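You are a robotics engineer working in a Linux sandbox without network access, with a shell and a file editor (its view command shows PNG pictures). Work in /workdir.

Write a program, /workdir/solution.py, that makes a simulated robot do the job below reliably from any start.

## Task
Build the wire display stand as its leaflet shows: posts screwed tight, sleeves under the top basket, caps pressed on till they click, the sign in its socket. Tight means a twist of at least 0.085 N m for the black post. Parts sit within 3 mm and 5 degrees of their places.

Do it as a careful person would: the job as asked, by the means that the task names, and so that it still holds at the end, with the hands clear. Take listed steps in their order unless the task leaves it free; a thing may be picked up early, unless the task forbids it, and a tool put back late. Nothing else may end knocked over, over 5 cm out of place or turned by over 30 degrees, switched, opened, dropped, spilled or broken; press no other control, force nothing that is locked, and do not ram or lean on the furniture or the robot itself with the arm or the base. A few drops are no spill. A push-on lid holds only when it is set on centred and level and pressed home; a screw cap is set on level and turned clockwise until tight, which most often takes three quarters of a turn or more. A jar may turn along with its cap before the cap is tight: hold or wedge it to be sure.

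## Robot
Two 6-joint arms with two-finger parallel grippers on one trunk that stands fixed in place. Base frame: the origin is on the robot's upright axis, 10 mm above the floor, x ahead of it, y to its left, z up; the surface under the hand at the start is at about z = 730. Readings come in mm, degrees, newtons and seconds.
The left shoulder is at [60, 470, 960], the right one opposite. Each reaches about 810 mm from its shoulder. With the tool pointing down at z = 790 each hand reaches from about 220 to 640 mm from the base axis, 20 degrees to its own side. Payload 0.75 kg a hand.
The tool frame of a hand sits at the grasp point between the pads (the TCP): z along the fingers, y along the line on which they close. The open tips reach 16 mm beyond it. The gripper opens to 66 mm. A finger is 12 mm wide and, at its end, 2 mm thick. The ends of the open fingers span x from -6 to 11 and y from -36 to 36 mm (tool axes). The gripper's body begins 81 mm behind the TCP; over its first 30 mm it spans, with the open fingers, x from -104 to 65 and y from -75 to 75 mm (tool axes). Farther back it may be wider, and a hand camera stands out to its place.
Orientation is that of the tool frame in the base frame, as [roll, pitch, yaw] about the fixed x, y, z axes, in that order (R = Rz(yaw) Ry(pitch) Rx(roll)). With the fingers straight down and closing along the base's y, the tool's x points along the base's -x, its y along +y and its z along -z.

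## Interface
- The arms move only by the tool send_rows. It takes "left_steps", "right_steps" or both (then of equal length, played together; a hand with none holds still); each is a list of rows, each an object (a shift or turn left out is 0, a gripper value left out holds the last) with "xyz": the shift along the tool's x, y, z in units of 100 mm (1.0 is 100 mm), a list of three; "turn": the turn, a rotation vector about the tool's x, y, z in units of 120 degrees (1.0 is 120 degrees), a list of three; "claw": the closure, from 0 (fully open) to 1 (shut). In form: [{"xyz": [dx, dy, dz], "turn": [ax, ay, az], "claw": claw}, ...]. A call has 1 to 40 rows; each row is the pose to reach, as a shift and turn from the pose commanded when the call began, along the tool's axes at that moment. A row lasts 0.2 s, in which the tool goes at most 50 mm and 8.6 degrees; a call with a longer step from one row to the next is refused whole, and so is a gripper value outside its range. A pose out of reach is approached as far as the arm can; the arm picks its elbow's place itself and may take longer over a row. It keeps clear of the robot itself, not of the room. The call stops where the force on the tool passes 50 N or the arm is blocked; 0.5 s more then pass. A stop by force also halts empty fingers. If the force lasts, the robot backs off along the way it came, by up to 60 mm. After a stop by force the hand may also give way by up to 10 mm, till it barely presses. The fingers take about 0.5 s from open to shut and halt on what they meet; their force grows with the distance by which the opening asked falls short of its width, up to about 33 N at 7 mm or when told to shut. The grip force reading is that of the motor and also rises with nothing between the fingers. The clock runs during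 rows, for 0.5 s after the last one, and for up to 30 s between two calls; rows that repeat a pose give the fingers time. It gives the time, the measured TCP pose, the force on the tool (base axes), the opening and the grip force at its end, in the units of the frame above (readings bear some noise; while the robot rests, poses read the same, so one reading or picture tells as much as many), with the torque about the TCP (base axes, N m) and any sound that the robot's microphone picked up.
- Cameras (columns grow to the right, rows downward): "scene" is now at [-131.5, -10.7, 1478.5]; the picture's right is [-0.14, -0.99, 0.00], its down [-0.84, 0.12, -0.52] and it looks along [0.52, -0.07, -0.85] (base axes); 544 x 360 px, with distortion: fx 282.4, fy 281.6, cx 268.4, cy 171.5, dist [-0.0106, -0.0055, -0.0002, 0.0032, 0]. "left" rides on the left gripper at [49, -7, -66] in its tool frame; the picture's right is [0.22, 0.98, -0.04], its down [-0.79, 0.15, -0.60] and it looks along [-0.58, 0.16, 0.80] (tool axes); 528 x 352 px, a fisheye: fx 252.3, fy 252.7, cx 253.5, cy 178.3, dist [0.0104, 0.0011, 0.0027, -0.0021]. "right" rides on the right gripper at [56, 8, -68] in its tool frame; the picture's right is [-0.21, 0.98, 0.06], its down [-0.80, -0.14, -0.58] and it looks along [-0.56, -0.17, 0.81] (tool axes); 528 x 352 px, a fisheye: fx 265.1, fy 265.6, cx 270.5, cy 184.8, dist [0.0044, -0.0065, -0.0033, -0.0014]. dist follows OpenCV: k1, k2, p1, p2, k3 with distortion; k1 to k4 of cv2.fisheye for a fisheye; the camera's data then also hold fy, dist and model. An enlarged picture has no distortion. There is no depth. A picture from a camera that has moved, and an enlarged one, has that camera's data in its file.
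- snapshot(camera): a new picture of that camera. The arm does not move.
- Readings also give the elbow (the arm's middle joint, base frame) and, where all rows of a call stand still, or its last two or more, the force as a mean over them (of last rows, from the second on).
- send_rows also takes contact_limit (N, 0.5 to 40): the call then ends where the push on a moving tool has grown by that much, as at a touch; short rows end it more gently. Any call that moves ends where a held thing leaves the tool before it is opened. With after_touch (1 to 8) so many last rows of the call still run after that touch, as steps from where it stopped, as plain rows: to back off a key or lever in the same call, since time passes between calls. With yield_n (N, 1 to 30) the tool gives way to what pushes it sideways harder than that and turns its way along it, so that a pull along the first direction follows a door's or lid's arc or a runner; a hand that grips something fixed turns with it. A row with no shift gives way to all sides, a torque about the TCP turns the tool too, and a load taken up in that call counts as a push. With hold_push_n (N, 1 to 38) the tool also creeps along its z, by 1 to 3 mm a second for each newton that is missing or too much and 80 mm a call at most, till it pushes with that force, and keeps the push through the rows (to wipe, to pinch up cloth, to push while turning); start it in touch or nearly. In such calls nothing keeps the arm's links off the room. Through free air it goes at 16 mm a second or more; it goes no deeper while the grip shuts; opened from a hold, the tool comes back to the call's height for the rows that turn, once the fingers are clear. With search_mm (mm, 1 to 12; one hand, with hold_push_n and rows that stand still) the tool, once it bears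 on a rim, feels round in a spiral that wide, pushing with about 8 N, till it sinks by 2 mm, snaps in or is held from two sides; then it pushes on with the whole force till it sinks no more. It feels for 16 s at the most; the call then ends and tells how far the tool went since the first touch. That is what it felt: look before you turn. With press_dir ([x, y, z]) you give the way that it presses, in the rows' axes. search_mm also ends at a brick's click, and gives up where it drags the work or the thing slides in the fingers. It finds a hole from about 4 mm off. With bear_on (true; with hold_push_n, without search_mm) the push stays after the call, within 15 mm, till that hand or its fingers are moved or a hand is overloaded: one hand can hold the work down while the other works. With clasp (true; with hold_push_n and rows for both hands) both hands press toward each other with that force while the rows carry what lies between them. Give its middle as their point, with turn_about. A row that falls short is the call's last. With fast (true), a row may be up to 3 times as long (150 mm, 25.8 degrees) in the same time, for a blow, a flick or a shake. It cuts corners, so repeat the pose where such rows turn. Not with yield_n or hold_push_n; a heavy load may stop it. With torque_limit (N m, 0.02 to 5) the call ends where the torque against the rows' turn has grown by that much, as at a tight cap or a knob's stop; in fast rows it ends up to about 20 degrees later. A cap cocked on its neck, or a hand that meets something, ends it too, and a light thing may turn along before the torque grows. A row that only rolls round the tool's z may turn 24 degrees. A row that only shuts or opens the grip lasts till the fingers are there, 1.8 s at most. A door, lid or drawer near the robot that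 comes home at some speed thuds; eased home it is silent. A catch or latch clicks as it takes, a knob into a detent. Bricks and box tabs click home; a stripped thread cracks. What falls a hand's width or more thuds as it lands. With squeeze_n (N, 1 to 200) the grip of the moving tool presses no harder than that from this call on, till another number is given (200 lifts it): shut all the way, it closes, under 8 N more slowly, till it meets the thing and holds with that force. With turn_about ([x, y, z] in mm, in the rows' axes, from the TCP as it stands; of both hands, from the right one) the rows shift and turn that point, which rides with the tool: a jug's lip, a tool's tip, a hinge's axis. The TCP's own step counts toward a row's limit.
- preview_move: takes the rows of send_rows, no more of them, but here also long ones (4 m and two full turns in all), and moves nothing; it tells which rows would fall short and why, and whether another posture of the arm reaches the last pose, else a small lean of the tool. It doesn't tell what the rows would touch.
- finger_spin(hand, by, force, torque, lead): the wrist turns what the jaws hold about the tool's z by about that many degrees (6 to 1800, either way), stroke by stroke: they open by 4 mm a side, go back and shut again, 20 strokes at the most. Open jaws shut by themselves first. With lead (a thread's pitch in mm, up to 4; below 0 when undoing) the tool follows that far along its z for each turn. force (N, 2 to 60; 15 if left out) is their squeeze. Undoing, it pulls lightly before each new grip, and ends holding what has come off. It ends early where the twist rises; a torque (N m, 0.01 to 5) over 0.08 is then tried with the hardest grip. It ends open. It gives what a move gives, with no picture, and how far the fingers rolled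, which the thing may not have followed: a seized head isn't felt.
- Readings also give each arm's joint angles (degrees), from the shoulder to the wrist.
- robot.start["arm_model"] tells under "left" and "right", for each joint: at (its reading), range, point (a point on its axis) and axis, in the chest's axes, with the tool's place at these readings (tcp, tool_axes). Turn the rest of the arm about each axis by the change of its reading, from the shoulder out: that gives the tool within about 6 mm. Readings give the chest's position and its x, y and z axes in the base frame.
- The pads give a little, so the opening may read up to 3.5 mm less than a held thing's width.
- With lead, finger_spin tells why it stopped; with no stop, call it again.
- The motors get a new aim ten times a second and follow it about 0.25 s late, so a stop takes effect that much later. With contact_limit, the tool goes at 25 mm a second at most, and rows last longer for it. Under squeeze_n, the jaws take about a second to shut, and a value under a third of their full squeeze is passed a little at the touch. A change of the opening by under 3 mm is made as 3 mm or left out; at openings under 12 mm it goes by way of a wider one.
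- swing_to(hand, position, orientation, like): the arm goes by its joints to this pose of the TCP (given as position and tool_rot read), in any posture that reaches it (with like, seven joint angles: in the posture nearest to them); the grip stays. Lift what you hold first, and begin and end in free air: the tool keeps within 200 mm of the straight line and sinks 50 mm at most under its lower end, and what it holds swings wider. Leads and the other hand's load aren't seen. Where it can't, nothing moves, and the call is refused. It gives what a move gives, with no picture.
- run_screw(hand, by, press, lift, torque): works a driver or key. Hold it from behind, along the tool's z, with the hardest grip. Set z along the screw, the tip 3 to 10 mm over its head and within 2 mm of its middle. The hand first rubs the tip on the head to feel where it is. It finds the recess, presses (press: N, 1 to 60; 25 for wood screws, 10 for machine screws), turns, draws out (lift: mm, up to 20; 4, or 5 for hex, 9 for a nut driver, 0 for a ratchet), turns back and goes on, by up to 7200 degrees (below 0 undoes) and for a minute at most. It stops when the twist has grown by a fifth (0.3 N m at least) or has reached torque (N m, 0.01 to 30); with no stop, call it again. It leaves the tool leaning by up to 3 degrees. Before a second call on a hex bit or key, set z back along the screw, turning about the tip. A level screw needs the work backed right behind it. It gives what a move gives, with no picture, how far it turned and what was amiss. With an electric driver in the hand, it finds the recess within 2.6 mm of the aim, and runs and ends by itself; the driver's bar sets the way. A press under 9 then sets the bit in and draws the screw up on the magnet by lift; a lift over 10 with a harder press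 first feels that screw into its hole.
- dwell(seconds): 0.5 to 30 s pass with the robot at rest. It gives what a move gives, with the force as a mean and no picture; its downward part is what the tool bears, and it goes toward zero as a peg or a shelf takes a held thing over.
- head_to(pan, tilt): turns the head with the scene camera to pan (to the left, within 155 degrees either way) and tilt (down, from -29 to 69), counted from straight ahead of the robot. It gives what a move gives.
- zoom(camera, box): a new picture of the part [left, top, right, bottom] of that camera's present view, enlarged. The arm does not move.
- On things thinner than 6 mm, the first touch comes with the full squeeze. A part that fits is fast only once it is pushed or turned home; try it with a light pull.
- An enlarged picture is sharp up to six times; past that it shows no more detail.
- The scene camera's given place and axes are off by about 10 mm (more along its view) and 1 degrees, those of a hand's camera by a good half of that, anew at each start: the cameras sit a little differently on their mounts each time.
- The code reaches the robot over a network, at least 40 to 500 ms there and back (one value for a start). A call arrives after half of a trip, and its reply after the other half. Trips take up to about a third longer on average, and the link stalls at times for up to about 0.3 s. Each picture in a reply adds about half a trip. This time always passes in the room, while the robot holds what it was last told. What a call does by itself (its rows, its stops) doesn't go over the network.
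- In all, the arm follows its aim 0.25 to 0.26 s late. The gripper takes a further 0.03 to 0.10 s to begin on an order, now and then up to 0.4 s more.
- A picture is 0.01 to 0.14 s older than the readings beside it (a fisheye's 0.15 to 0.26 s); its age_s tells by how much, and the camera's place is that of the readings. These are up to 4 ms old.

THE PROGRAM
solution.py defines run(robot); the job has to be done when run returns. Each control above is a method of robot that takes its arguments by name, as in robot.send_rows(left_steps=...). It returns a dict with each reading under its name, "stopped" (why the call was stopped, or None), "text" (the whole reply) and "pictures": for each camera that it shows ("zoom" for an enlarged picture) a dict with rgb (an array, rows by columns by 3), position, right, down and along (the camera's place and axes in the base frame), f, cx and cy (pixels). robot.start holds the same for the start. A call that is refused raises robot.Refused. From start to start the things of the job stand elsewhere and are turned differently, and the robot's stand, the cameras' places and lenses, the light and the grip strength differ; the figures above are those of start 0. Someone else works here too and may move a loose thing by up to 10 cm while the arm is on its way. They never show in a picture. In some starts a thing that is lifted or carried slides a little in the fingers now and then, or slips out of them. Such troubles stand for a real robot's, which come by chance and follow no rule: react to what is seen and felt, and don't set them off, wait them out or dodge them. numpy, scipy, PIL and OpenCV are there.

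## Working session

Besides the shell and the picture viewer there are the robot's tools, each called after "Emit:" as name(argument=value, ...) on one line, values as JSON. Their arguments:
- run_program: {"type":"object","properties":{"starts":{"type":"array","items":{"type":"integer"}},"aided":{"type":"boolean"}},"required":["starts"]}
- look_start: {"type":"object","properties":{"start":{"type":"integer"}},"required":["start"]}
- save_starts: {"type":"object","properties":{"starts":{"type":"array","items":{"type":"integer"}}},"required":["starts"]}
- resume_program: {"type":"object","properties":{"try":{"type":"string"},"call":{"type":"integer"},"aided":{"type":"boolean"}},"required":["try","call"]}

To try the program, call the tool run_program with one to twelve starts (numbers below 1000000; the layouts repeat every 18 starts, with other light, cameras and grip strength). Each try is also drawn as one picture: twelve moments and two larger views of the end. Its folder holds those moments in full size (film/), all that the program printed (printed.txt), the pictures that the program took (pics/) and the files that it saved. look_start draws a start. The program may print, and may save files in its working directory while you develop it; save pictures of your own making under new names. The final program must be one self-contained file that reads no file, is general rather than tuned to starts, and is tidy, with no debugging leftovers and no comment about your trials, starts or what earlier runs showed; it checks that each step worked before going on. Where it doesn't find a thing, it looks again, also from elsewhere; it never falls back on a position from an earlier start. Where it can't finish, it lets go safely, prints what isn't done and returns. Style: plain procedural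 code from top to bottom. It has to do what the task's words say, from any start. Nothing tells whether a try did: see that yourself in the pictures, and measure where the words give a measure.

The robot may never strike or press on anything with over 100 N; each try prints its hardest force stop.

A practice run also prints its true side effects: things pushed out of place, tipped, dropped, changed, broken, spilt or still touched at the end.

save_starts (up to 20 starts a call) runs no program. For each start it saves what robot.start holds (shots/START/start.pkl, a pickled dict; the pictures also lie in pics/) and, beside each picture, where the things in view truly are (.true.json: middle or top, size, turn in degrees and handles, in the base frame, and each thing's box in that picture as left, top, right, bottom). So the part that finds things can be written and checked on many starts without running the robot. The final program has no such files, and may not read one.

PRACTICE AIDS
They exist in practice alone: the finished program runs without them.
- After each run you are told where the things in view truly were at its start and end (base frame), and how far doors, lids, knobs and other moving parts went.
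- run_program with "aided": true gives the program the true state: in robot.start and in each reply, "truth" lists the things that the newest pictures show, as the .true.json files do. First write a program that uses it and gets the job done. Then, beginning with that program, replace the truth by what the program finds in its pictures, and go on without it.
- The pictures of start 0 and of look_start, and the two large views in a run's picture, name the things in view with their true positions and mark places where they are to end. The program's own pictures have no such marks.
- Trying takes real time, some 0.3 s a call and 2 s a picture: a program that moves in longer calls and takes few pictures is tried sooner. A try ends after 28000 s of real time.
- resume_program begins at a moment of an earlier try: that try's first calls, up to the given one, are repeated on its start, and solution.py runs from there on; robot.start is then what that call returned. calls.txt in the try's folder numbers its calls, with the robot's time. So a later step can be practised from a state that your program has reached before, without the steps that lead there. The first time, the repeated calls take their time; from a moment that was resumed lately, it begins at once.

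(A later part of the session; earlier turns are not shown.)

```bash
cd /workdir && cat src/steps.py src/plan.py src/start.py exp/main.py mk.py
```

```text
# ---------------------------------------------------------------- the steps of the job

CORNER_ORDER = (0, 3, 1, 2)


def relay(job, thing, plan):
    take(job, plan["hand"], thing, plan["tool"])
    put(job, pass_on(job, plan), plan["spot"])


def lay_out_parts(job):
    """Move the small parts that lie where the stand is to be, or that could not be carried to it from where they are."""
    for kind in ("sleeve", "cap"):
        for part, corner, cost in pairings(job, kind, CORNER_ORDER):
            in_the_way = ball_gaps(placed_balls(part["pose"], thing_balls(job, kind)), thing_prisms(job, "basket", job["work"])).min() < 8
            if in_the_way or cost > 1.5 * RELAY_COST:
                plan = plan_relay(job, part, seat_costs(job, kind, corner), obstacles(job, [part]))
                note(job, "lay out", kind, corner, cost, in_the_way, plan["cost"])  #dev
                if plan["cost"] < (np.inf if in_the_way else cost - 2):
                    relay(job, part, plan)


def bring_base(job):
    """Bring the base within the hands' reach; the basket, which lies there, is put aside."""
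    base, basket = job["base"], job["basket"]
    fixed = obstacles(job, [base, basket])
    moving = plan_fetch(job, base, least_costs(job, "base", job["work"], fixed), fixed)
    aside = plan_relay(job, basket, seat_costs(job, "basket"), fixed + thing_prisms(job, "base", job["work"]), [OTHER[moving["hand"]]])
    if moving["cost"] + aside["cost"] == np.inf:
        raise Trouble("base and basket cannot change places")
    take(job, aside["hand"], basket, aside["tool"])
    relay(job, base, dict(moving, spot=job["work"]))
    base["state"] = "fitted"
    set_pose(job, base, base["pose"] @ pose(rot_z(180.0 * (yaw_of(base["pose"]) > 0))))
    put(job, pass_on(job, aside), aside["spot"])


def fetch(job, kind, corner):
    """Get a part for this corner in hand, by way of a spot on the table if need be. Returns the hand."""
    if kind in ROUND:
        done = [part["corner"] for part in things_of(job, kind) if part["state"] == "fitted"]
        thing = next(part for part, k, _ in pairings(job, kind, [k for k in CORNER_ORDER if k not in done]) if k == corner)
    else:
        thing = things_of(job, kind)[0]
    onward = seat_costs(job, kind, corner if kind in ROUND else None)
    for _ in range(3):
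        now = obstacles(job, [thing])
        plan = plan_fetch(job, thing, onward, now, None if kind in ROUND else now)
        note(job, "fetch", kind, corner, plan["hand"], plan["cost"], 180 - tilt_of(plan["tool"]))  #dev
        if plan["cost"] < np.inf:
            take(job, plan["hand"], thing, plan["tool"])
            return pass_on(job, plan)
        plan = plan_relay(job, thing, onward, now)
        if plan["cost"] == np.inf:
            break
        relay(job, thing, plan)
    raise Trouble("no hand can bring the %s to the stand" % kind)


def fit_part(job, kind, corner=0):
    hand = fetch(job, kind, corner)
    thing = job[hand]["load"]
    mark(job, "has %s%d" % (kind, corner))  #dev
    insert(job, hand, corner)
    mark(job, "on %s%d" % (kind, corner))  #dev
    if kind == "post":
        screw_in(job, thing)
    if kind == "cap":
        press_home(job, thing)
    thing.update(state="fitted", pose=seat(job, kind, corner))


# ---------------------------------------------------------------- planning how to take and set down things

OPENING = {"post": 34.0, "sleeve": 38.0, "cap": 35.0, "sign": 22.0, "base": 20.0, "basket": 20.0}
LIFT = {"post": 42.0, "sleeve": 26.0, "cap": 22.0, "sign": 30.0, "base": 36.0, "basket": 36.0}
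GRASP_HEIGHT = {"post": POST_LENGTH - 13, "sleeve": 17.5, "cap": 9.0, "sign": SIGN_TOP - 13, "base": SHELF_HEIGHT + 21.7,
                "basket": 21.7}
PAD_DEPTH = {"post": 6.0, "sleeve": 8.5, "cap": 10.5, "sign": 5.0, "base": -1.0, "basket": -1.0}
ENTRY = {"post": STUD_TOP - STUD_FOOT, "sleeve": POST_LENGTH - RING_TOP, "basket": POST_LENGTH - RING_TOP - FLANGE,
         "cap": 13.0, "sign": 21.0}
LOOK_GAP = 18.0
RELAY_COST = 5.0
PASSING_COST = 3.0


def seat(job, kind, corner=0, base=None):
    """Where a part sits in the finished stand."""
    shelf = UP * (STUD_FOOT + RING_TOP + FLANGE)
    place = {"post": CORNERS[corner] + UP * STUD_FOOT, "sleeve": CORNERS[corner] + UP * (STUD_FOOT + RING_TOP),
             "cap": CORNERS[corner] + UP * (STUD_FOOT + POST_LENGTH - ENTRY["cap"]),
             "basket": shelf, "sign": shelf + SOCKET - UP * ENTRY["sign"]}
    return (job["work"] if base is None else base) @ shift(place[kind] * job["scale"])


def later_obstacles(job, kind, ignore=(), corner=None):
    """What will stand in the way when a part of this kind goes on, but for the post at the given corner."""
    frames = [("base", job["work"])] + [("post", seat(job, "post", k)) for k in range(4) if k != corner and kind != "post"]
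    if kind in ("cap", "sign"):
        frames.append(("basket", seat(job, "basket")))
    gone = things_of(job, "base", "basket") + [thing for thing in job["things"] if kind != "post"
                                               and (thing["kind"] == "post" or thing["state"] == "fitted")]
    return obstacles(job, gone + list(ignore)) + [one for kind, frame in frames for one in thing_prisms(job, kind, frame)]


def holds_of(job, kind):
    """The poses that a thing may have in the tool's frame, and how awkward each is."""
    if kind in ("base", "basket"):
        spots = [(x, y, heading + (90 if x else 0), 0.0) for x, y in ((110, 0), (-110, 0), (0, -60), (0, 60))
                 for heading in (0, 180) if y <= 0 or kind == "base"]
    else:
        spots = [(x, 0, 0, (x / 20) ** 2) for x in ((0, -17, 17, -34, 34) if kind == "sign" else (0,))]
    tilts = np.arange(-180, 180, 4.0) if kind in ROUND else np.arange(-56, 57, 4.0)
    tools = [pose(tool_rot(heading, tilts), np.array([x, y, GRASP_HEIGHT[kind]]) * job["scale"]) for x, y, heading, _ in spots]
    return shift([2.5, 0, PAD_DEPTH[kind]]) @ inverse(np.vstack(tools)), np.repeat(np.array(spots)[:, 3], len(tilts))


def twins_of(kind, step=5):
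    """The turns that leave a thing as it was."""
    return pose(rot_z(np.arange(0, 360, step if kind in ROUND else 360 if kind == "basket" else 180)))


def posture_cost(q):
    """How badly a posture suits fine work: a low shoulder, a stretched elbow, a straight wrist, a rolled forearm or hand."""
    return (np.maximum(q[..., 1] - 60, 0) ** 2 / 60 + np.maximum(45 - q[..., 2], 0) ** 2 / 300
            + np.maximum(30 - np.abs(q[..., 4]), 0) ** 2 / 150 + (q[..., 3] / 55) ** 2 + (q[..., 5] / 170) ** 2)


def stance_costs(job, hand, kind, tools, lift, prisms, least_gap=2.5):
    """Cost of each tool pose for taking or leaving a thing; infinite where the arm cannot get there and up again."""
    costs = np.full(tools.shape[:-2], np.inf)
    tilt = 180 - tilt_of(tools)
    good = (tilt < 62) & (length(apply(tools, -HAND_LENGTH * UP) - SHOULDER[hand]) < length(UPPER_ARM) + FOREARM)
    q = joints_for(hand, np.stack([tools[good], shift(lift * UP) @ tools[good]], 1))
    reached = (np.ptp(q, axis=1).max(-1, initial=0) < 50) & (q[:, 0, 1] - job[hand]["errors"][1] < JOINT_HIGH[1] + 1)
    good[good], q = reached, q[reached]
    balls = arm_balls(hand, q, hand_balls(job, hand, OPENING[kind]))
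    gap = ball_gaps(balls, [one for one in prisms if one[-1] > job["table"] + BOARD_TOP + 1]).min((1, 2), initial=100)
    over_table = (balls[:, 0, :, 2] - balls[:, 0, :, 3] + np.where(balls[:, 0, :, 3] < 8, 100, -2)) - job["table"]
    gap = np.minimum(gap, over_table.min(-1, initial=100)) - least_gap
    costs[good] = np.where(gap > 0, posture_cost(q).max(-1, initial=0) + 60 / (np.abs(gap) + 4) ** 2, np.inf)
    return costs + (tilt / 45) ** 2 + (tilt / 48) ** 4


def on_stand(job, frame):
    return np.min(frame[..., 2, 3]) > job["table"] + 45


def hold_costs(job, hand, kind, frames, prisms, step=5):
    """For each twin of a thing at these poses and each hold on it, the cost and the tool's pose."""
    holds, awkward = holds_of(job, kind)
    tools = frames[..., None, None, :, :] @ twins_of(kind, step)[:, None] @ inverse(holds)
    if not on_stand(job, frames):
        return stance_costs(job, hand, kind, tools, LIFT[kind], prisms) + awkward, tools
    camera_above = np.maximum(holds[:, 0, 2] + 0.25, 0) ** 2 * 6 * (kind in ROUND)
    return stance_costs(job, hand, kind, tools, ENTRY[kind] + LOOK_GAP, prisms) + camera_above, tools


def least_costs(job, kind, frames, prisms, step=5):
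    """For each hand and each hold, the least cost of taking or leaving a thing at these poses."""
    return np.array([hold_costs(job, hand, kind, frames, prisms, step)[0].min(-2) for hand in HANDS])


def seat_costs(job, kind, corner=None):
    return least_costs(job, kind, seat(job, kind, corner or 0), later_obstacles(job, kind, (), corner))


def passing_costs(job, kind, giver, onward, prisms):
    """For each hold of the giver, the cost of handing a thing over in the air, both tools' poses, and the taker's hold."""
    holds, taker = holds_of(job, kind)[0], OTHER[giver]
    x, y, z, yaw = grid((270, 340, 410), (-80, 0, 80), (130, 240), np.arange(0, 360, 15)).T
    frames = pose(rot_z(yaw), np.stack([x, y, z + job["table"]], -1))
    frames = frames[ball_gaps(placed_balls(frames, thing_balls(job, kind)), prisms).min(-1) > 25]
    giving = stance_costs(job, giver, kind, frames[:, None] @ inverse(holds), LIFT[kind], prisms, 15.0)
    givers = placed_balls(inverse(holds), hand_balls(job, giver, OPENING[kind]))[:, :, None]
    best = [(np.inf, None)] * len(holds)
    for hold in np.argsort(onward)[:min(40, np.isfinite(onward).sum())]:
        for tool in twins_of(kind) @ inverse(holds[hold]):
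            takers = np.vstack(placed_balls(shift(np.outer((-1, 0, 1), LIFT[kind] * UP)) @ tool, hand_balls(job, taker, OPENING[kind])))
            gap = (length(givers[..., :3] - takers[:, :3]) - givers[..., 3] - takers[:, 3]).min((1, 2))
            costs = giving + stance_costs(job, taker, kind, frames @ tool, LIFT[kind], prisms, 15.0)[:, None]
            total = np.where(gap > 8, costs.min(0) / 2 + onward[hold] + PASSING_COST + 200 / gap ** 2, np.inf)
            best = [old if old[0] <= cost else (cost, (frame @ inverse(given), frame @ tool, hold))
                    for old, cost, frame, given in zip(best, total, frames[costs.argmin(0)], holds)]
    return best


def plan_fetch(job, thing, onward, now, later=None, hands=HANDS):
    """The cheapest way to get a thing in hand, given the onward cost of each hand and hold.

    With later obstacles given, it may go by way of the other hand.
    """
    plans = []
    for passing in (False, True):
        for hand in hands:
            costs, tools = hold_costs(job, hand, thing["kind"], thing["pose"], now)
            last = HANDS.index(OTHER[hand] if passing else hand)
            if not passing:
                ways = [(cost, (None, None, hold)) for hold, cost in enumerate(onward[last])]
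            elif later and costs.min() + PASSING_COST + onward[last].min() < min(plan["cost"] for plan in plans):
                ways = passing_costs(job, thing["kind"], hand, onward[last], later)
            else:
                continue
            costs = costs + [way[0] for way in ways]
            twin, hold = np.unravel_index(costs.argmin(), costs.shape)
            giver, taker, last_hold = ways[hold][1] or (None, None, 0)
            plans.append({"cost": costs.min(), "hand": hand, "tool": tools[twin, hold], "giver": giver, "taker": taker,
                          "hold": (last, last_hold)})
    return min(plans, key=lambda plan: plan["cost"])


def table_spots(job, kind, places, prisms):
    """Poses (from x, y, yaw) in which a thing stands firm on the table or the board, and the room round each."""
    frames = pose(rot_z(places[:, 2]), np.insert(places[:, :2], 2, job["table"], axis=1))
    corners = CORNERS * job["scale"]
    feet = apply(frames, corners * (kind not in ROUND))
    centre, half = job["board"]
    outside = (np.abs(apply(inverse(centre), feet)[..., :2]) - half).max(-1)
    heights = np.where(outside > 17, 0.0, np.where(outside < -14, BOARD_TOP, np.nan))
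    firm = (heights @ [1, -1, 1, -1] == 0) & (apply(inverse(job["corner"]), feet)[..., :2].min((1, 2)) > 12)
    slope = np.degrees(heights[firm] @ corners[:, :2] / np.sum(corners[:, :2] ** 2, axis=0))
    frames = frames[firm] @ pose(rot_y(-slope[:, 0]) @ rot_x(slope[:, 1]), heights[firm].mean(1)[:, None] * UP)
    room = ball_gaps(placed_balls(frames, thing_balls(job, kind)), [one for one in prisms if one[-1] > job["table"] + BOARD_TOP + 1])
    return frames, np.minimum(room.min(-1), apply(inverse(job["corner"]), feet[firm])[..., :2].min((1, 2)) - 8)


def plan_relay(job, thing, onward, then, hands=HANDS):
    """The cheapest way to bring a thing to a spot on the table, free of the obstacles then, from where it can go on."""
    kind = thing["kind"]
    now, later = obstacles(job, [thing]), later_obstacles(job, kind, [thing])
    first = least_costs(job, kind, thing["pose"], now)
    places = grid(np.arange(290, 700, 14), np.arange(-400, 460, 14), (0,) if kind in ROUND else np.arange(0, 360, 15))
    spots, room = table_spots(job, kind, places, then + later)
    spots, costs = spots[room > 8], 250 / room[room > 8] ** 2
    crowded = np.maximum(40 - ball_gaps(np.insert(spots[:, :3, 3] + 130 * UP, 3, 60, axis=1), then + later), 0) / 30
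    far = np.array([np.maximum(length(spots[:, :2, 3] - SHOULDER[hand][:2]) - (580 if kind in ROUND else 680), 0) ** 2 / 9000
                    for hand in HANDS])
    rough = costs + crowded + sum((far + np.minimum(leg.min(1), 50)[:, None]).min(0) for leg in (first, onward))
    order = np.argsort(rough - 0.5 * np.random.default_rng(0).gumbel(size=len(rough)))
    best = {"cost": np.inf}
    for some in np.array_split(order[:90 if kind in ROUND else 1500], 3):
        if len(some) and best["cost"] > 2 * RELAY_COST + first.min():
            leaving = least_costs(job, kind, spots[some], later, 20) + onward[:, None]
            total = least_costs(job, kind, spots[some], then, 20) + (costs[some] + leaving.min((0, 2)))[:, None]
            plan = plan_fetch(job, thing, total.min(1), now, then if kind == "basket" else None, hands)
            best = min(best, dict(plan, spot=spots[some[total.argmin(1)[plan["hold"]]]]), key=lambda plan: plan["cost"])
    return best


def upright_over(hand, frames):
    """The tool's pose with the fingers pointing down the z axis of these frames, at their origin."""
    return frames @ pose(tool_rot(bearing(hand, frames[..., :3, 3]) - yaw_of(frames), 0.0))


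def upright_costs(job, base):
    """For each hand and each corner, the cost of standing upright over the post."""
    tops = np.stack([seat(job, "cap", corner, base) @ shift(28 * UP) for corner in range(4)])
    return np.nan_to_num([posture_cost(joints_for(hand, upright_over(hand, tops))) for hand in HANDS], nan=np.inf)


def choose_work_place(job):
    """Settle on the pose for the base at which all the parts are best put on."""
    sign = things_of(job, "sign")[0]
    fixed = obstacles(job, things_of(job, "base", "basket", "sleeve", "cap"))
    frames, room = table_spots(job, "base", grid(np.arange(330, 520, 6), np.arange(-280, 260, 6), np.arange(-115, -64, 5)), fixed)
    frames, room = frames[room > 6], room[room > 6]
    costs = upright_costs(job, frames).min(0).sum(0) + ((yaw_of(frames) + 90) / 25) ** 2 + 60 / room ** 2 + 2 * tilt_of(frames)
    from_left = length(apply(frames, CORNERS * job["scale"])[..., :2] - SHOULDER["left"][:2])
    costs += np.sum(np.maximum(from_left - 640, 0) ** 2, axis=1) / 5000 + (frames[:, 1, 3] / 110) ** 2
    for part in things_of(job, "sleeve", "cap"):
        costs += 0.4 * np.all(np.abs(apply(inverse(frames), part["pose"][:3, 3])[:, :2]) < [135, 85], axis=1)
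    choices = [(np.inf, None)]
    while np.isfinite(costs.min(initial=np.inf)) and len(choices) < 40:
        job["work"], cost = frames[costs.argmin()], costs.min()
        costs[length(apply(frames, CORNERS) - apply(job["work"], CORNERS)).max(-1) < 16] = np.inf
        onward = seat_costs(job, "sign")
        cost += min(plan_fetch(job, sign, onward, later_obstacles(job, "sign", job["things"]))["cost"], onward.min() + 2 * PASSING_COST)
        cost += plan_fetch(job, job["base"], least_costs(job, "base", job["work"], fixed), fixed)["cost"]
        choices.append((cost, job["work"]))
    cost, job["work"] = min(choices, key=lambda choice: choice[0])
    if cost == np.inf:
        raise Trouble("there is no place for the base where the hands reach all its corners")


def pairings(job, kind, corners):
    """Share out the loose parts of a kind among the corners: part, corner, and the cost of carrying it straight there."""
    parts = [part for part in things_of(job, kind) if part["state"] == "loose"]
    if len(parts) < len(corners):
        raise Trouble("a %s is missing" % kind)
    first = np.array([least_costs(job, kind, part["pose"], later_obstacles(job, kind, [part])) for part in parts])
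    costs = (first[:, None] + [seat_costs(job, kind, corner) for corner in corners]).min((2, 3))
    return [(parts[i], corners[j], costs[i, j]) for i, j in zip(*linear_sum_assignment(np.minimum(costs, 2 * RELAY_COST)))]


def new_job(robot):
    job = {"robot": robot, "things": [], "views": [], "surveyed": False, "corner": shift([290.0, -200.0, 0.0])}
    for hand in HANDS:
        job[hand] = {"way": np.zeros(6), "sag": np.zeros(6), "friction": np.zeros(6), "load": None}
    note_readings(job, robot.start)
    for hand in HANDS:
        pic = robot.start["pictures"][hand]
        axes = Rotation.from_matrix(np.array([pic["right"], pic["down"], pic["along"]]).T).as_matrix()
        job[hand].update(lens=pic, told_mount=inverse(job[hand]["read"]) @ pose(axes, pic["position"]))
    for kind in ("base", "basket"):
        job[kind] = new_thing(job, kind, np.eye(4))
    unknowns = np.zeros(len(FIRST_DOUBT))
    unknowns[[FIRST_UNKNOWN["scale"], FIRST_UNKNOWN["table"]]] = 0.96, 738.0
    use_unknowns(job, unknowns)
    return job


STEPS = ([("cal", calibrate), ("survey", survey), ("place", choose_work_place), ("layout", lay_out_parts), ("base", bring_base)]
         + [("%s%d" % (kind, corner), lambda job, kind=kind, corner=corner: fit_part(job, kind, corner))
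            for kind in ("post", "sleeve", "basket", "cap", "sign") for corner in (CORNER_ORDER if kind in ROUND else (0,))])


def run(robot):
    names = [name for name, _ in STEPS]; first = 0
    if RESUME:
        key = min(RESUME, key=lambda k: abs(k[0] - robot.start["t"]) + np.abs(np.array(k[1:]) - (list(robot.start["left_position"]) + list(robot.start["right_position"]))).sum())
        name, blob = RESUME[key]
        job = thaw(robot, base64.b64decode(blob)); note_readings(job, robot.start)
        for t in job["things"]: t.setdefault("doubt", doubt_of(0.3, 1.0))
        if "board" not in job:
            b = [p for p in job['clutter'] if abs(p[-1] - job['table'] - BOARD_TOP) < .01][0]; job['board'] = pose(rot_z(angle_of(b[3], b[2])), [b[0], b[1], 0]), np.array(b[4:6])
        first = names.index(name) + 1
    else:
        job = new_job(robot)
        for hand in HANDS:
            swing(job, hand, PARKED)
    for name, step in STEPS[first:names.index(LAST) + 1]:
        step(job); mark(job, name)
"""mk.py LAST [run:mark ...]  -> builds solution.py (dev) and prints the resume arguments"""
import sys,pickle,base64,subprocess,re
last=sys.argv[1]; R={}
for a in sys.argv[2:]:
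    run,m=a.split(':'); n,blob=pickle.load(open(f'runs/{run}/extra.pkl','rb'))['marks'][m]
    log=pickle.load(open(f'runs/{run}/log.pkl','rb')); r=[x[3] for x in log if x[0]<=n and 'left_position' in x[3]][-1]
    total=max(int(l.split()[0].rstrip('.:')) for l in open(f'runs/{run}/calls.txt') if re.match(r'\s*\d+',l))
    import zlib; j=pickle.loads(zlib.decompress(blob)); j.pop('inland',0); blob=zlib.compress(pickle.dumps(j))
    R[(r['t'],*r['left_position'],*r['right_position'])]=(m,base64.b64encode(blob).decode())
    print(run,'call',total-log[-1][0]+n)
open('tmp/cfg.py','w').write('\nLAST = %r\nRESUME = %r\n'%(last,R))
subprocess.run(['./build.sh','tmp/cfg.py','exp/main.py'])
```

```bash
cd /workdir && cat src/shapes.py src/space.py src/world.py src/devlog.py
```

```text
# ---------------------------------------------------------------- the kit's shapes, at full size

WANTED = {"sign": 1, "post": 4, "sleeve": 4, "cap": 4}
ROUND = ("post", "sleeve", "cap")
CORNERS = np.array([[110.0, 60.0, 0.0], [-110.0, 60.0, 0.0], [-110.0, -60.0, 0.0], [110.0, -60.0, 0.0]])
SHELF_HEIGHT = 17.7
STUD_FOOT = 58.0
STUD_TOP = 67.0
POST_LENGTH = 150.0
RING_TOP = 98.0
FLANGE = 3.1
TONGUE = 10.0
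PLATE_FOOT = 28.2
BAND_FOOT = 58.8
SIGN_TOP = 76.0
SOCKET = np.array([0.0, 67.6, 23.6])


def rod(start, end, radius, end_radius=None):
    return [*start, *end, radius, radius if end_radius is None else end_radius]


def lathe(profile, places=(ORIGIN,)):
    """Upright rods from (bottom, top, bottom radius, top radius) rows."""
    return [rod((x, y, z0), (x, y, z1), r0, r1) for x, y, _ in places for z0, z1, r0, r1 in profile]


def wire_shelf(z):
    rods = [rod((x, -60, z + 4.3), (x, 60, z + 4.3), 1.2) for x in np.linspace(-74, 74, 9)]
    heights = (z + 1.95, z + 21.7)
    xs, ys = np.linspace(-96.6, 96.6, 9), np.linspace(-46.6, 46.6, 5)
    for s in (1, -1):
        for h in heights:
            rods += [rod((-97, 60 * s, h), (97, 60 * s, h), 1.8), rod((110 * s, -47, h), (110 * s, 47, h), 1.8)]
        rods.append(rod((-110, 30 * s, z + 1.8), (110, 30 * s, z + 1.8), 1.8))
        rods += [rod((xs[k], 60 * s, heights[k % 2]), (xs[k + 1], 60 * s, heights[1 - k % 2]), 1.3) for k in range(8)]
        rods += [rod((110 * s, ys[k], heights[k % 2]), (110 * s, ys[k + 1], heights[1 - k % 2]), 1.3) for k in range(4)]
    return rods


SHAPES = {
    "base": lathe([(0, 4.4, 11, 11), (4.4, 16.8, 7.6, 7.6), (16.8, 41.6, 13.4, 13.4), (41.6, STUD_FOOT, 7.8, 7.8)], CORNERS)
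    + wire_shelf(SHELF_HEIGHT),
    "basket": lathe([(0, 24.1, 14, 14)], CORNERS) + wire_shelf(0.0),
    "post": lathe([(0, RING_TOP - 1.4, 7.94, 7.94), (RING_TOP - 1.4, RING_TOP, 10.18, 10.18),
                   (RING_TOP, POST_LENGTH - 0.9, 7.94, 7.94), (POST_LENGTH - 0.9, POST_LENGTH, 7.94, 6.94)]),
    "sleeve": lathe([(0, FLANGE, 13.9, 13.9), (FLANGE, 26, 11, 10.14)]),
    "cap": lathe([(0, 12.9, 10.8, 10.8), (12.9, 16, 10.8, 8)]),
}


def circle(radius, z):
    return rot_z(np.arange(0, 361, 15.0)) @ [radius, 0, z]


def oblong(centre, half_x, half_y):
    return centre + grid((-half_x, half_x), (-half_y, half_y), (0,))[[0, 1, 3, 2, 0]]


def sign_lines(side):
    plate = [(-TONGUE, PLATE_FOOT), (-50, PLATE_FOOT), (-50, SIGN_TOP), (50, SIGN_TOP), (50, PLATE_FOOT), (TONGUE, PLATE_FOOT)]
    return [(np.insert(np.array(line, float), 1, side * 1.9, axis=1), np.array([0, side, 0]))
            for line in (plate, [(-50, BAND_FOOT), (50, BAND_FOOT)])]


# Edges on flat faces: a line of points, and the way that the face looks.
LINES = {"sleeve": [(circle(8.42, 26), UP)], "cap": [(circle(8, 16), UP)],
         "sign": sign_lines(1) + sign_lines(-1) + [(oblong(UP * SIGN_TOP, 50, 1.9), UP)],
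         "socket": [(oblong(SOCKET, 10.66, 2.6), UP), (oblong(SOCKET, 13.1, 5.1), UP)]}


def rods_of(job, kind):
    return np.array(SHAPES.get(kind, [])).reshape(-1, 8) * job["scale"]


def shape_of(job, kind):
    return rods_of(job, kind), [(line * job["scale"], facing) for line, facing in LINES.get(kind, [])]


def things_of(job, *kinds):
    return [thing for thing in job["things"] if thing["kind"] in kinds]


def new_thing(job, kind, frame):
    job["things"].append({"kind": kind, "pose": frame, "state": "loose", "doubt": doubt_of(0.3, 1.0)})
    return job["things"][-1]


def points_along(rods, spacing):
    """Points on the rods' axes, with the radius there and the length that each stands for."""
    points = []
    for one in rods:
        span = length(one[3:6] - one[:3])
        count = int(np.ceil(span / spacing))
        points += [[*(one[:3] + t * (one[3:6] - one[:3])), one[6], span / count] for t in (np.arange(count) + 0.5) / count]
    return np.array(points)


def outer_points(job, thing):
    """The corners of a box round a thing."""
    balls = thing_balls(job, thing["kind"])
    return apply(thing["pose"], grid(*zip((balls[:, :3] - balls[:, 3:]).min(0), (balls[:, :3] + balls[:, 3:]).max(0))))


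# ---------------------------------------------------------------- keeping clear of things

# Balls (x, y, z, radius) that cover one finger, from its pad outward, and the rest of the hand.
FINGER_BALLS = np.array([[0, 1, 13, 3], [5, 1, 13, 3], [-1, 2.5, 6, 4], [6, 2.5, 6, 4], [-3, 4, -2, 5], [8, 4, -2, 5],
                         [-5, 6, -12, 6.5], [9, 6, -12, 6.5], [-8, 10, -25, 9], [10, 10, -25, 9],
                         [-11, 16, -42, 13], [12, 16, -42, 13], [-13, 20, -62, 18], [13, 20, -62, 18]])
HAND_BALLS = np.vstack([grid((-6, 6), (-61, -44, -27, 27, 44, 61), (-89,), (16,)), grid((-15, 15), (-12, 12), (-96,), (22,)),
                        [[-88, -8, -115, 32], [-88, 8, -115, 32], [-50, 0, -135, 25], [42, 0, -110, 16],
                         [0, 0, -125, 40], [0, 0, -160, 38], [0, 0, -200, 38]]])


def prism(centre, yaw, half, rounding, bottom, top):
    """An upright obstacle whose ground plan is a rectangle, widened all round by the rounding."""
    return [centre[0], centre[1], np.cos(np.radians(yaw)), np.sin(np.radians(yaw)), *half, rounding, bottom, top]


def ball_gaps(balls, prisms):
    """Distance of each ball from the nearest prism."""
    x, y, z, radius = np.moveaxis(balls, -1, 0).astype(np.float32)
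    gap = np.full(x.shape, 1000.0, np.float32)
    for cx, cy, c, s, half_x, half_y, rounding, bottom, top in np.float32(prisms):
        along = np.maximum(np.abs(c * (x - cx) + s * (y - cy)) - half_x, 0)
        across = np.maximum(np.abs(c * (y - cy) - s * (x - cx)) - half_y, 0)
        beside = np.maximum(np.sqrt(along ** 2 + across ** 2) - rounding, 0)
        beyond = np.maximum(np.maximum(bottom - z, z - top), 0)
        gap = np.minimum(gap, np.sqrt(beside ** 2 + beyond ** 2))
    return gap - radius


def placed_balls(frame, balls):
    centres = apply(frame, balls[:, :3])
    return np.concatenate([centres, np.broadcast_to(balls[:, 3:], centres.shape[:-1] + (1,))], -1)


def hand_balls(job, hand, opening=None):
    """Balls that cover a hand, in the tool's frame: as it is now with its load, or empty at a given opening."""
    arm = job[hand]
    finger = FINGER_BALLS + [0, (arm["width"] if opening is None else opening) / 2, 0, 0]
    camera = np.append(apply(arm["mount"], [0, 0, -9.0]), 15.0)
    balls = [finger, finger * [1, -1, 1, 1], HAND_BALLS, [camera, (camera + [42, 0, -110, 11]) / 2]]
    if opening is None and arm["load"]:
        balls.append(placed_balls(arm["load"]["held"], thing_balls(job, arm["load"]["kind"])))
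    return np.vstack(balls)


def arm_balls(hand, q, balls):
    tool, points, _ = chain(hand, q)
    share = np.linspace(0.15, 1.0, 7)[:, None]
    fore = points[..., 3:4, :] * (1 - share) + points[..., 2:3, :] * share
    return np.concatenate([placed_balls(tool, balls), np.insert(fore, 3, 38.0, axis=-1)], -2)


def clearance(job, hand, q, balls, prisms):
    """Least distance of an arm at joint angles q from the prisms."""
    return ball_gaps(arm_balls(hand, q, balls), prisms).min(-1)


def gap_to_other_arm(job, hand, q, balls):
    mine = arm_balls(hand, q, balls).astype(np.float32)
    gap = np.full(mine.shape[:-1], 1000.0)
    for ball in arm_balls(OTHER[hand], true_joints(job, OTHER[hand]), hand_balls(job, OTHER[hand])):
        gap = np.minimum(gap, length(mine[..., :3] - ball[:3]) - ball[3])
    return (gap - mine[..., 3]).min(-1) - 10.0


def free_room(job, hand, q, balls, prisms):
    return np.minimum(clearance(job, hand, q, balls, prisms), gap_to_other_arm(job, hand, q, balls))


def route(job, hand, goal):
    """Joint angles to pass, one after the other, on a clear way to the goal."""
    start, balls, prisms = true_joints(job, hand), hand_balls(job, hand), obstacles(job)
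    travel = np.array([9.0, 9.0, 7.0, 3.0, 4.5, 2.5])
    ends = np.array([start, goal])
    at_ends = free_room(job, hand, ends, balls, prisms)
    chance = np.random.default_rng(0)

    def is_clear(first, last, margin):
        qs = np.linspace(first, last, 3 + int(length((last - first) * travel) / 12))
        heights = forward(hand, qs)[:, 2, 3]
        needed = np.min(at_ends - 1.0 + length((qs[:, None] - ends) * travel) / 12, axis=1)
        return (heights.min() > min(heights[0], heights[-1]) - 30
                and np.all(free_room(job, hand, qs, balls, prisms) >= np.minimum(needed, margin)))

    for count, margin in ((0, 20.0), (150, 20.0), (500, 12.0), (1200, 6.0)):
        spread = np.array([12, 12, 15, 25, 25, 30]) * chance.uniform(0.2, 2.0, (count, 1))
        nodes = start + (goal - start) * np.clip(chance.uniform(-0.3, 1.3, (count, 1)), 0, 1)
        nodes += spread * (chance.normal(size=(count, 6)) - [0, 1, 0.3, 0, 0, 0])
        nodes = np.clip(nodes, JOINT_LOW, JOINT_HIGH)
        nodes = np.vstack([ends, nodes[(free_room(job, hand, nodes, balls, prisms) > margin + 8)
                                       & (np.abs(nodes[:, 4]) > 10)]])
        cost = length((nodes[:, None] - nodes) * travel) + 120.0
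        passed = set()
        for _ in range(count + 1):
            before = dijkstra(cost, indices=1, return_predecessors=True)[1]
            if before[0] < 0:
                break
            path = [0]
            while path[-1] != 1:
                a, b = path[-1], before[path[-1]]
                if (a, b) not in passed and not is_clear(nodes[a], nodes[b], margin):
                    cost[a, b] = cost[b, a] = 0.0
                    break
                passed.add((a, b))
                path.append(b)
            else:
                return nodes[path[1:]]
    raise Trouble("the %s arm finds no clear way" % hand)


def thing_balls(job, kind):
    """Balls that cover a thing, in its own frame."""
    if kind in ("base", "basket"):
        balls = grid(np.linspace(-110, 110, 9), np.linspace(-60, 60, 5), (12,), (14,))
        if kind == "base":
            balls = np.vstack([balls + [0, 0, SHELF_HEIGHT, 0], grid((-110, 110), (-60, 60), (11, 57), (11,))])
    elif kind == "sign":
        balls = np.vstack([grid(np.linspace(-42, 42, 6), (0,), (38, 53, 68), (8,)), grid((-5, 5), (0,), (6, 18), (6,))])
    else:
        balls = {"post": grid((0,), (0,), np.linspace(9, 141, 11), (9.5,)), "cap": np.array([[0, 0, 8, 12.0]]),
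                 "sleeve": np.array([[0, 0, 9, 15.0], [0, 0, 17, 12.0]])}[kind]
    return balls * job["scale"]


def box_in(frame, centre, half, rounding, bottom, top):
    """A prism given in an upright frame."""
    return prism(apply(frame, [*centre[:2], 0]), yaw_of(frame), half, rounding, frame[2, 3] + bottom, frame[2, 3] + top)


# Front and left side from the table's corner, bottom and top: the side table's slab and frame, and what stands on it.
SIDE_TABLE = ((-50, -10, 130, 162), (-20, -40, -700, 162), (180, -40, 0, 210), (180, -80, 0, 700), (70, -260, 0, 300),
              (40, 130, 490, 700))


def room_prisms(job):
    """The table, the robot's bench, the leaflet, and the higher table with its lamp beyond the table's right edge."""
    corner = shift(UP * job["table"]) @ job["corner"]
    return [prism((600, 0), 0, (2000, 2000), 0, 0, job["table"]),
            prism((-100, 0), 0, (310, 2000), 0, 0, 840),
            prism((1290, 0), 0, (500, 2000), 0, 0, job["table"] + 300),
            *(box_in(corner, (front + 500, left - 500), (500, 500), 0, bottom, top) for front, left, bottom, top in SIDE_TABLE)]


def thing_prisms(job, kind, frame):
    if tilt_of(frame) > 20:
        return [prism(ball, 0, (0, 0), ball[3], ball[2] - ball[3], ball[2] + ball[3])
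                for ball in placed_balls(frame, thing_balls(job, kind))]
    boxes = {"base": [(0, 0, 112, 62, 0, SHELF_HEIGHT, SHELF_HEIGHT + 24)] + [(x, y, 0, 0, 13, 0, STUD_TOP) for x, y, _ in CORNERS],
             "basket": [(0, 0, 112, 62, 0, 0, 24), (0, 66, 14, 6, 0, 0, 26)] + [(x, y, 0, 0, 14, 0, 24) for x, y, _ in CORNERS],
             "sign": [(0, 0, 50, 2, 0, PLATE_FOOT, SIGN_TOP), (0, 0, TONGUE, 2, 0, 0, PLATE_FOOT)],
             "post": [(0, 0, 0, 0, 10, 0, POST_LENGTH)], "sleeve": [(0, 0, 0, 0, 13, 0, 26)], "cap": [(0, 0, 0, 0, 11, 0, 16)]}
    return [box_in(frame, box[:2], box[2:4], *box[4:]) for box in np.array(boxes[kind]) * job["scale"]]


def obstacles(job, ignore=()):
    """All that stands in the arms' way. Till the table has been surveyed, the arms keep high above it."""
    if not job["surveyed"]:
        return room_prisms(job) + [prism((740, 0), 0, (500, 2000), 0, 0, job["table"] + 165)]
    standing = [thing for thing in job["things"] if thing["state"] in ("loose", "placed", "fitted")
                and not any(thing is other for other in ignore)]
    return room_prisms(job) + job["clutter"] + [one for thing in standing for one in thing_prisms(job, thing["kind"], thing["pose"])]

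# ---- development only ----
import pickle, time, traceback, zlib, base64
np.set_printoptions(suppress=True, precision=2, linewidth=200, legacy='1.25')
class Logged:
    def __init__(s, robot):
        s.r = robot; s.start = robot.start; s.Refused = robot.Refused; s.n = 0
        s.log = [(0, 'start', {}, s.strip(robot.start))]; s.truth = robot.start.get('truth')
    def strip(s, r):
        o = {k: v for k, v in r.items() if k != 'pictures'}
        o['pictures'] = {c: {k: v for k, v in p.items() if k != 'rgb'} for c, p in r.get('pictures', {}).items()}
        return o
    def __getattr__(s, name):
        def f(**kw):
            s.n += 1
            try:
                r = getattr(s.r, name)(**kw)
            except s.Refused as e:
                s.log.append((s.n, name, kw, {'refused': str(e)})); NOTES.append('%d refused %s' % (s.n, str(e)[:150])); raise
            s.log.append((s.n, name, kw, s.strip(r)))
            if r.get('truth'): s.truth = r['truth']
            for k, v in r.items():
                if 'out of reach' in k or 'sound' in k or 'hear' in k: NOTES.append('%d %s: %s' % (s.n, k[:80], str(v)[:80]))
            return r
        return f
EXTRA = {'pics': {}, 'marks': {}}; NOTES = []
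def note(job, *what):
    NOTES.append('%d ' % job['robot'].n + ' '.join('%.2f' % w if isinstance(w, (float, np.floating)) else str(w) for w in what))
def slim(p): return {k: v for k, v in p.items() if k not in ('rgb', 'tints', 'hidden')}
_take = take_picture
def take_picture(job, *a, **k):
    p = _take(job, *a, **k); p['dbg'] = []; EXTRA['pics'][p['n']] = slim(p); return p
def frozen(job):
    j = {k: v for k, v in job.items() if k not in ('robot', 'views')}
    for h in HANDS: j[h] = dict(j[h], lens=dict(slim(j[h]['lens']), shape=j[h]['lens']['rgb'].shape))
    return zlib.compress(pickle.dumps(j))
def thaw(robot, blob):
    job = pickle.loads(zlib.decompress(blob)); job.update(robot=robot, views=[])
    for h in HANDS: job[h]['lens']['rgb'] = np.zeros(job[h]['lens']['shape'], np.uint8)
    return job
def mark(job, name):
    EXTRA['marks'][name] = (job['robot'].n, frozen(job)); note(job, 'MARK', name)
_inner_run = run
def run(robot):
    L = Logged(robot)
    t0 = time.time(); c0 = time.process_time()
    try:
        _inner_run(L)
    except Exception:
        NOTES.append(traceback.format_exc()); print(traceback.format_exc()[-400:])
    finally:
        pickle.dump(L.log, open('log.pkl', 'wb'))
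        pickle.dump(EXTRA, open('extra.pkl', 'wb'))
        open('notes.txt', 'w').write('\n'.join(NOTES) + '\n')
        print('real %.0f s, cpu %.0f s' % (time.time() - t0, time.process_time() - c0))
```

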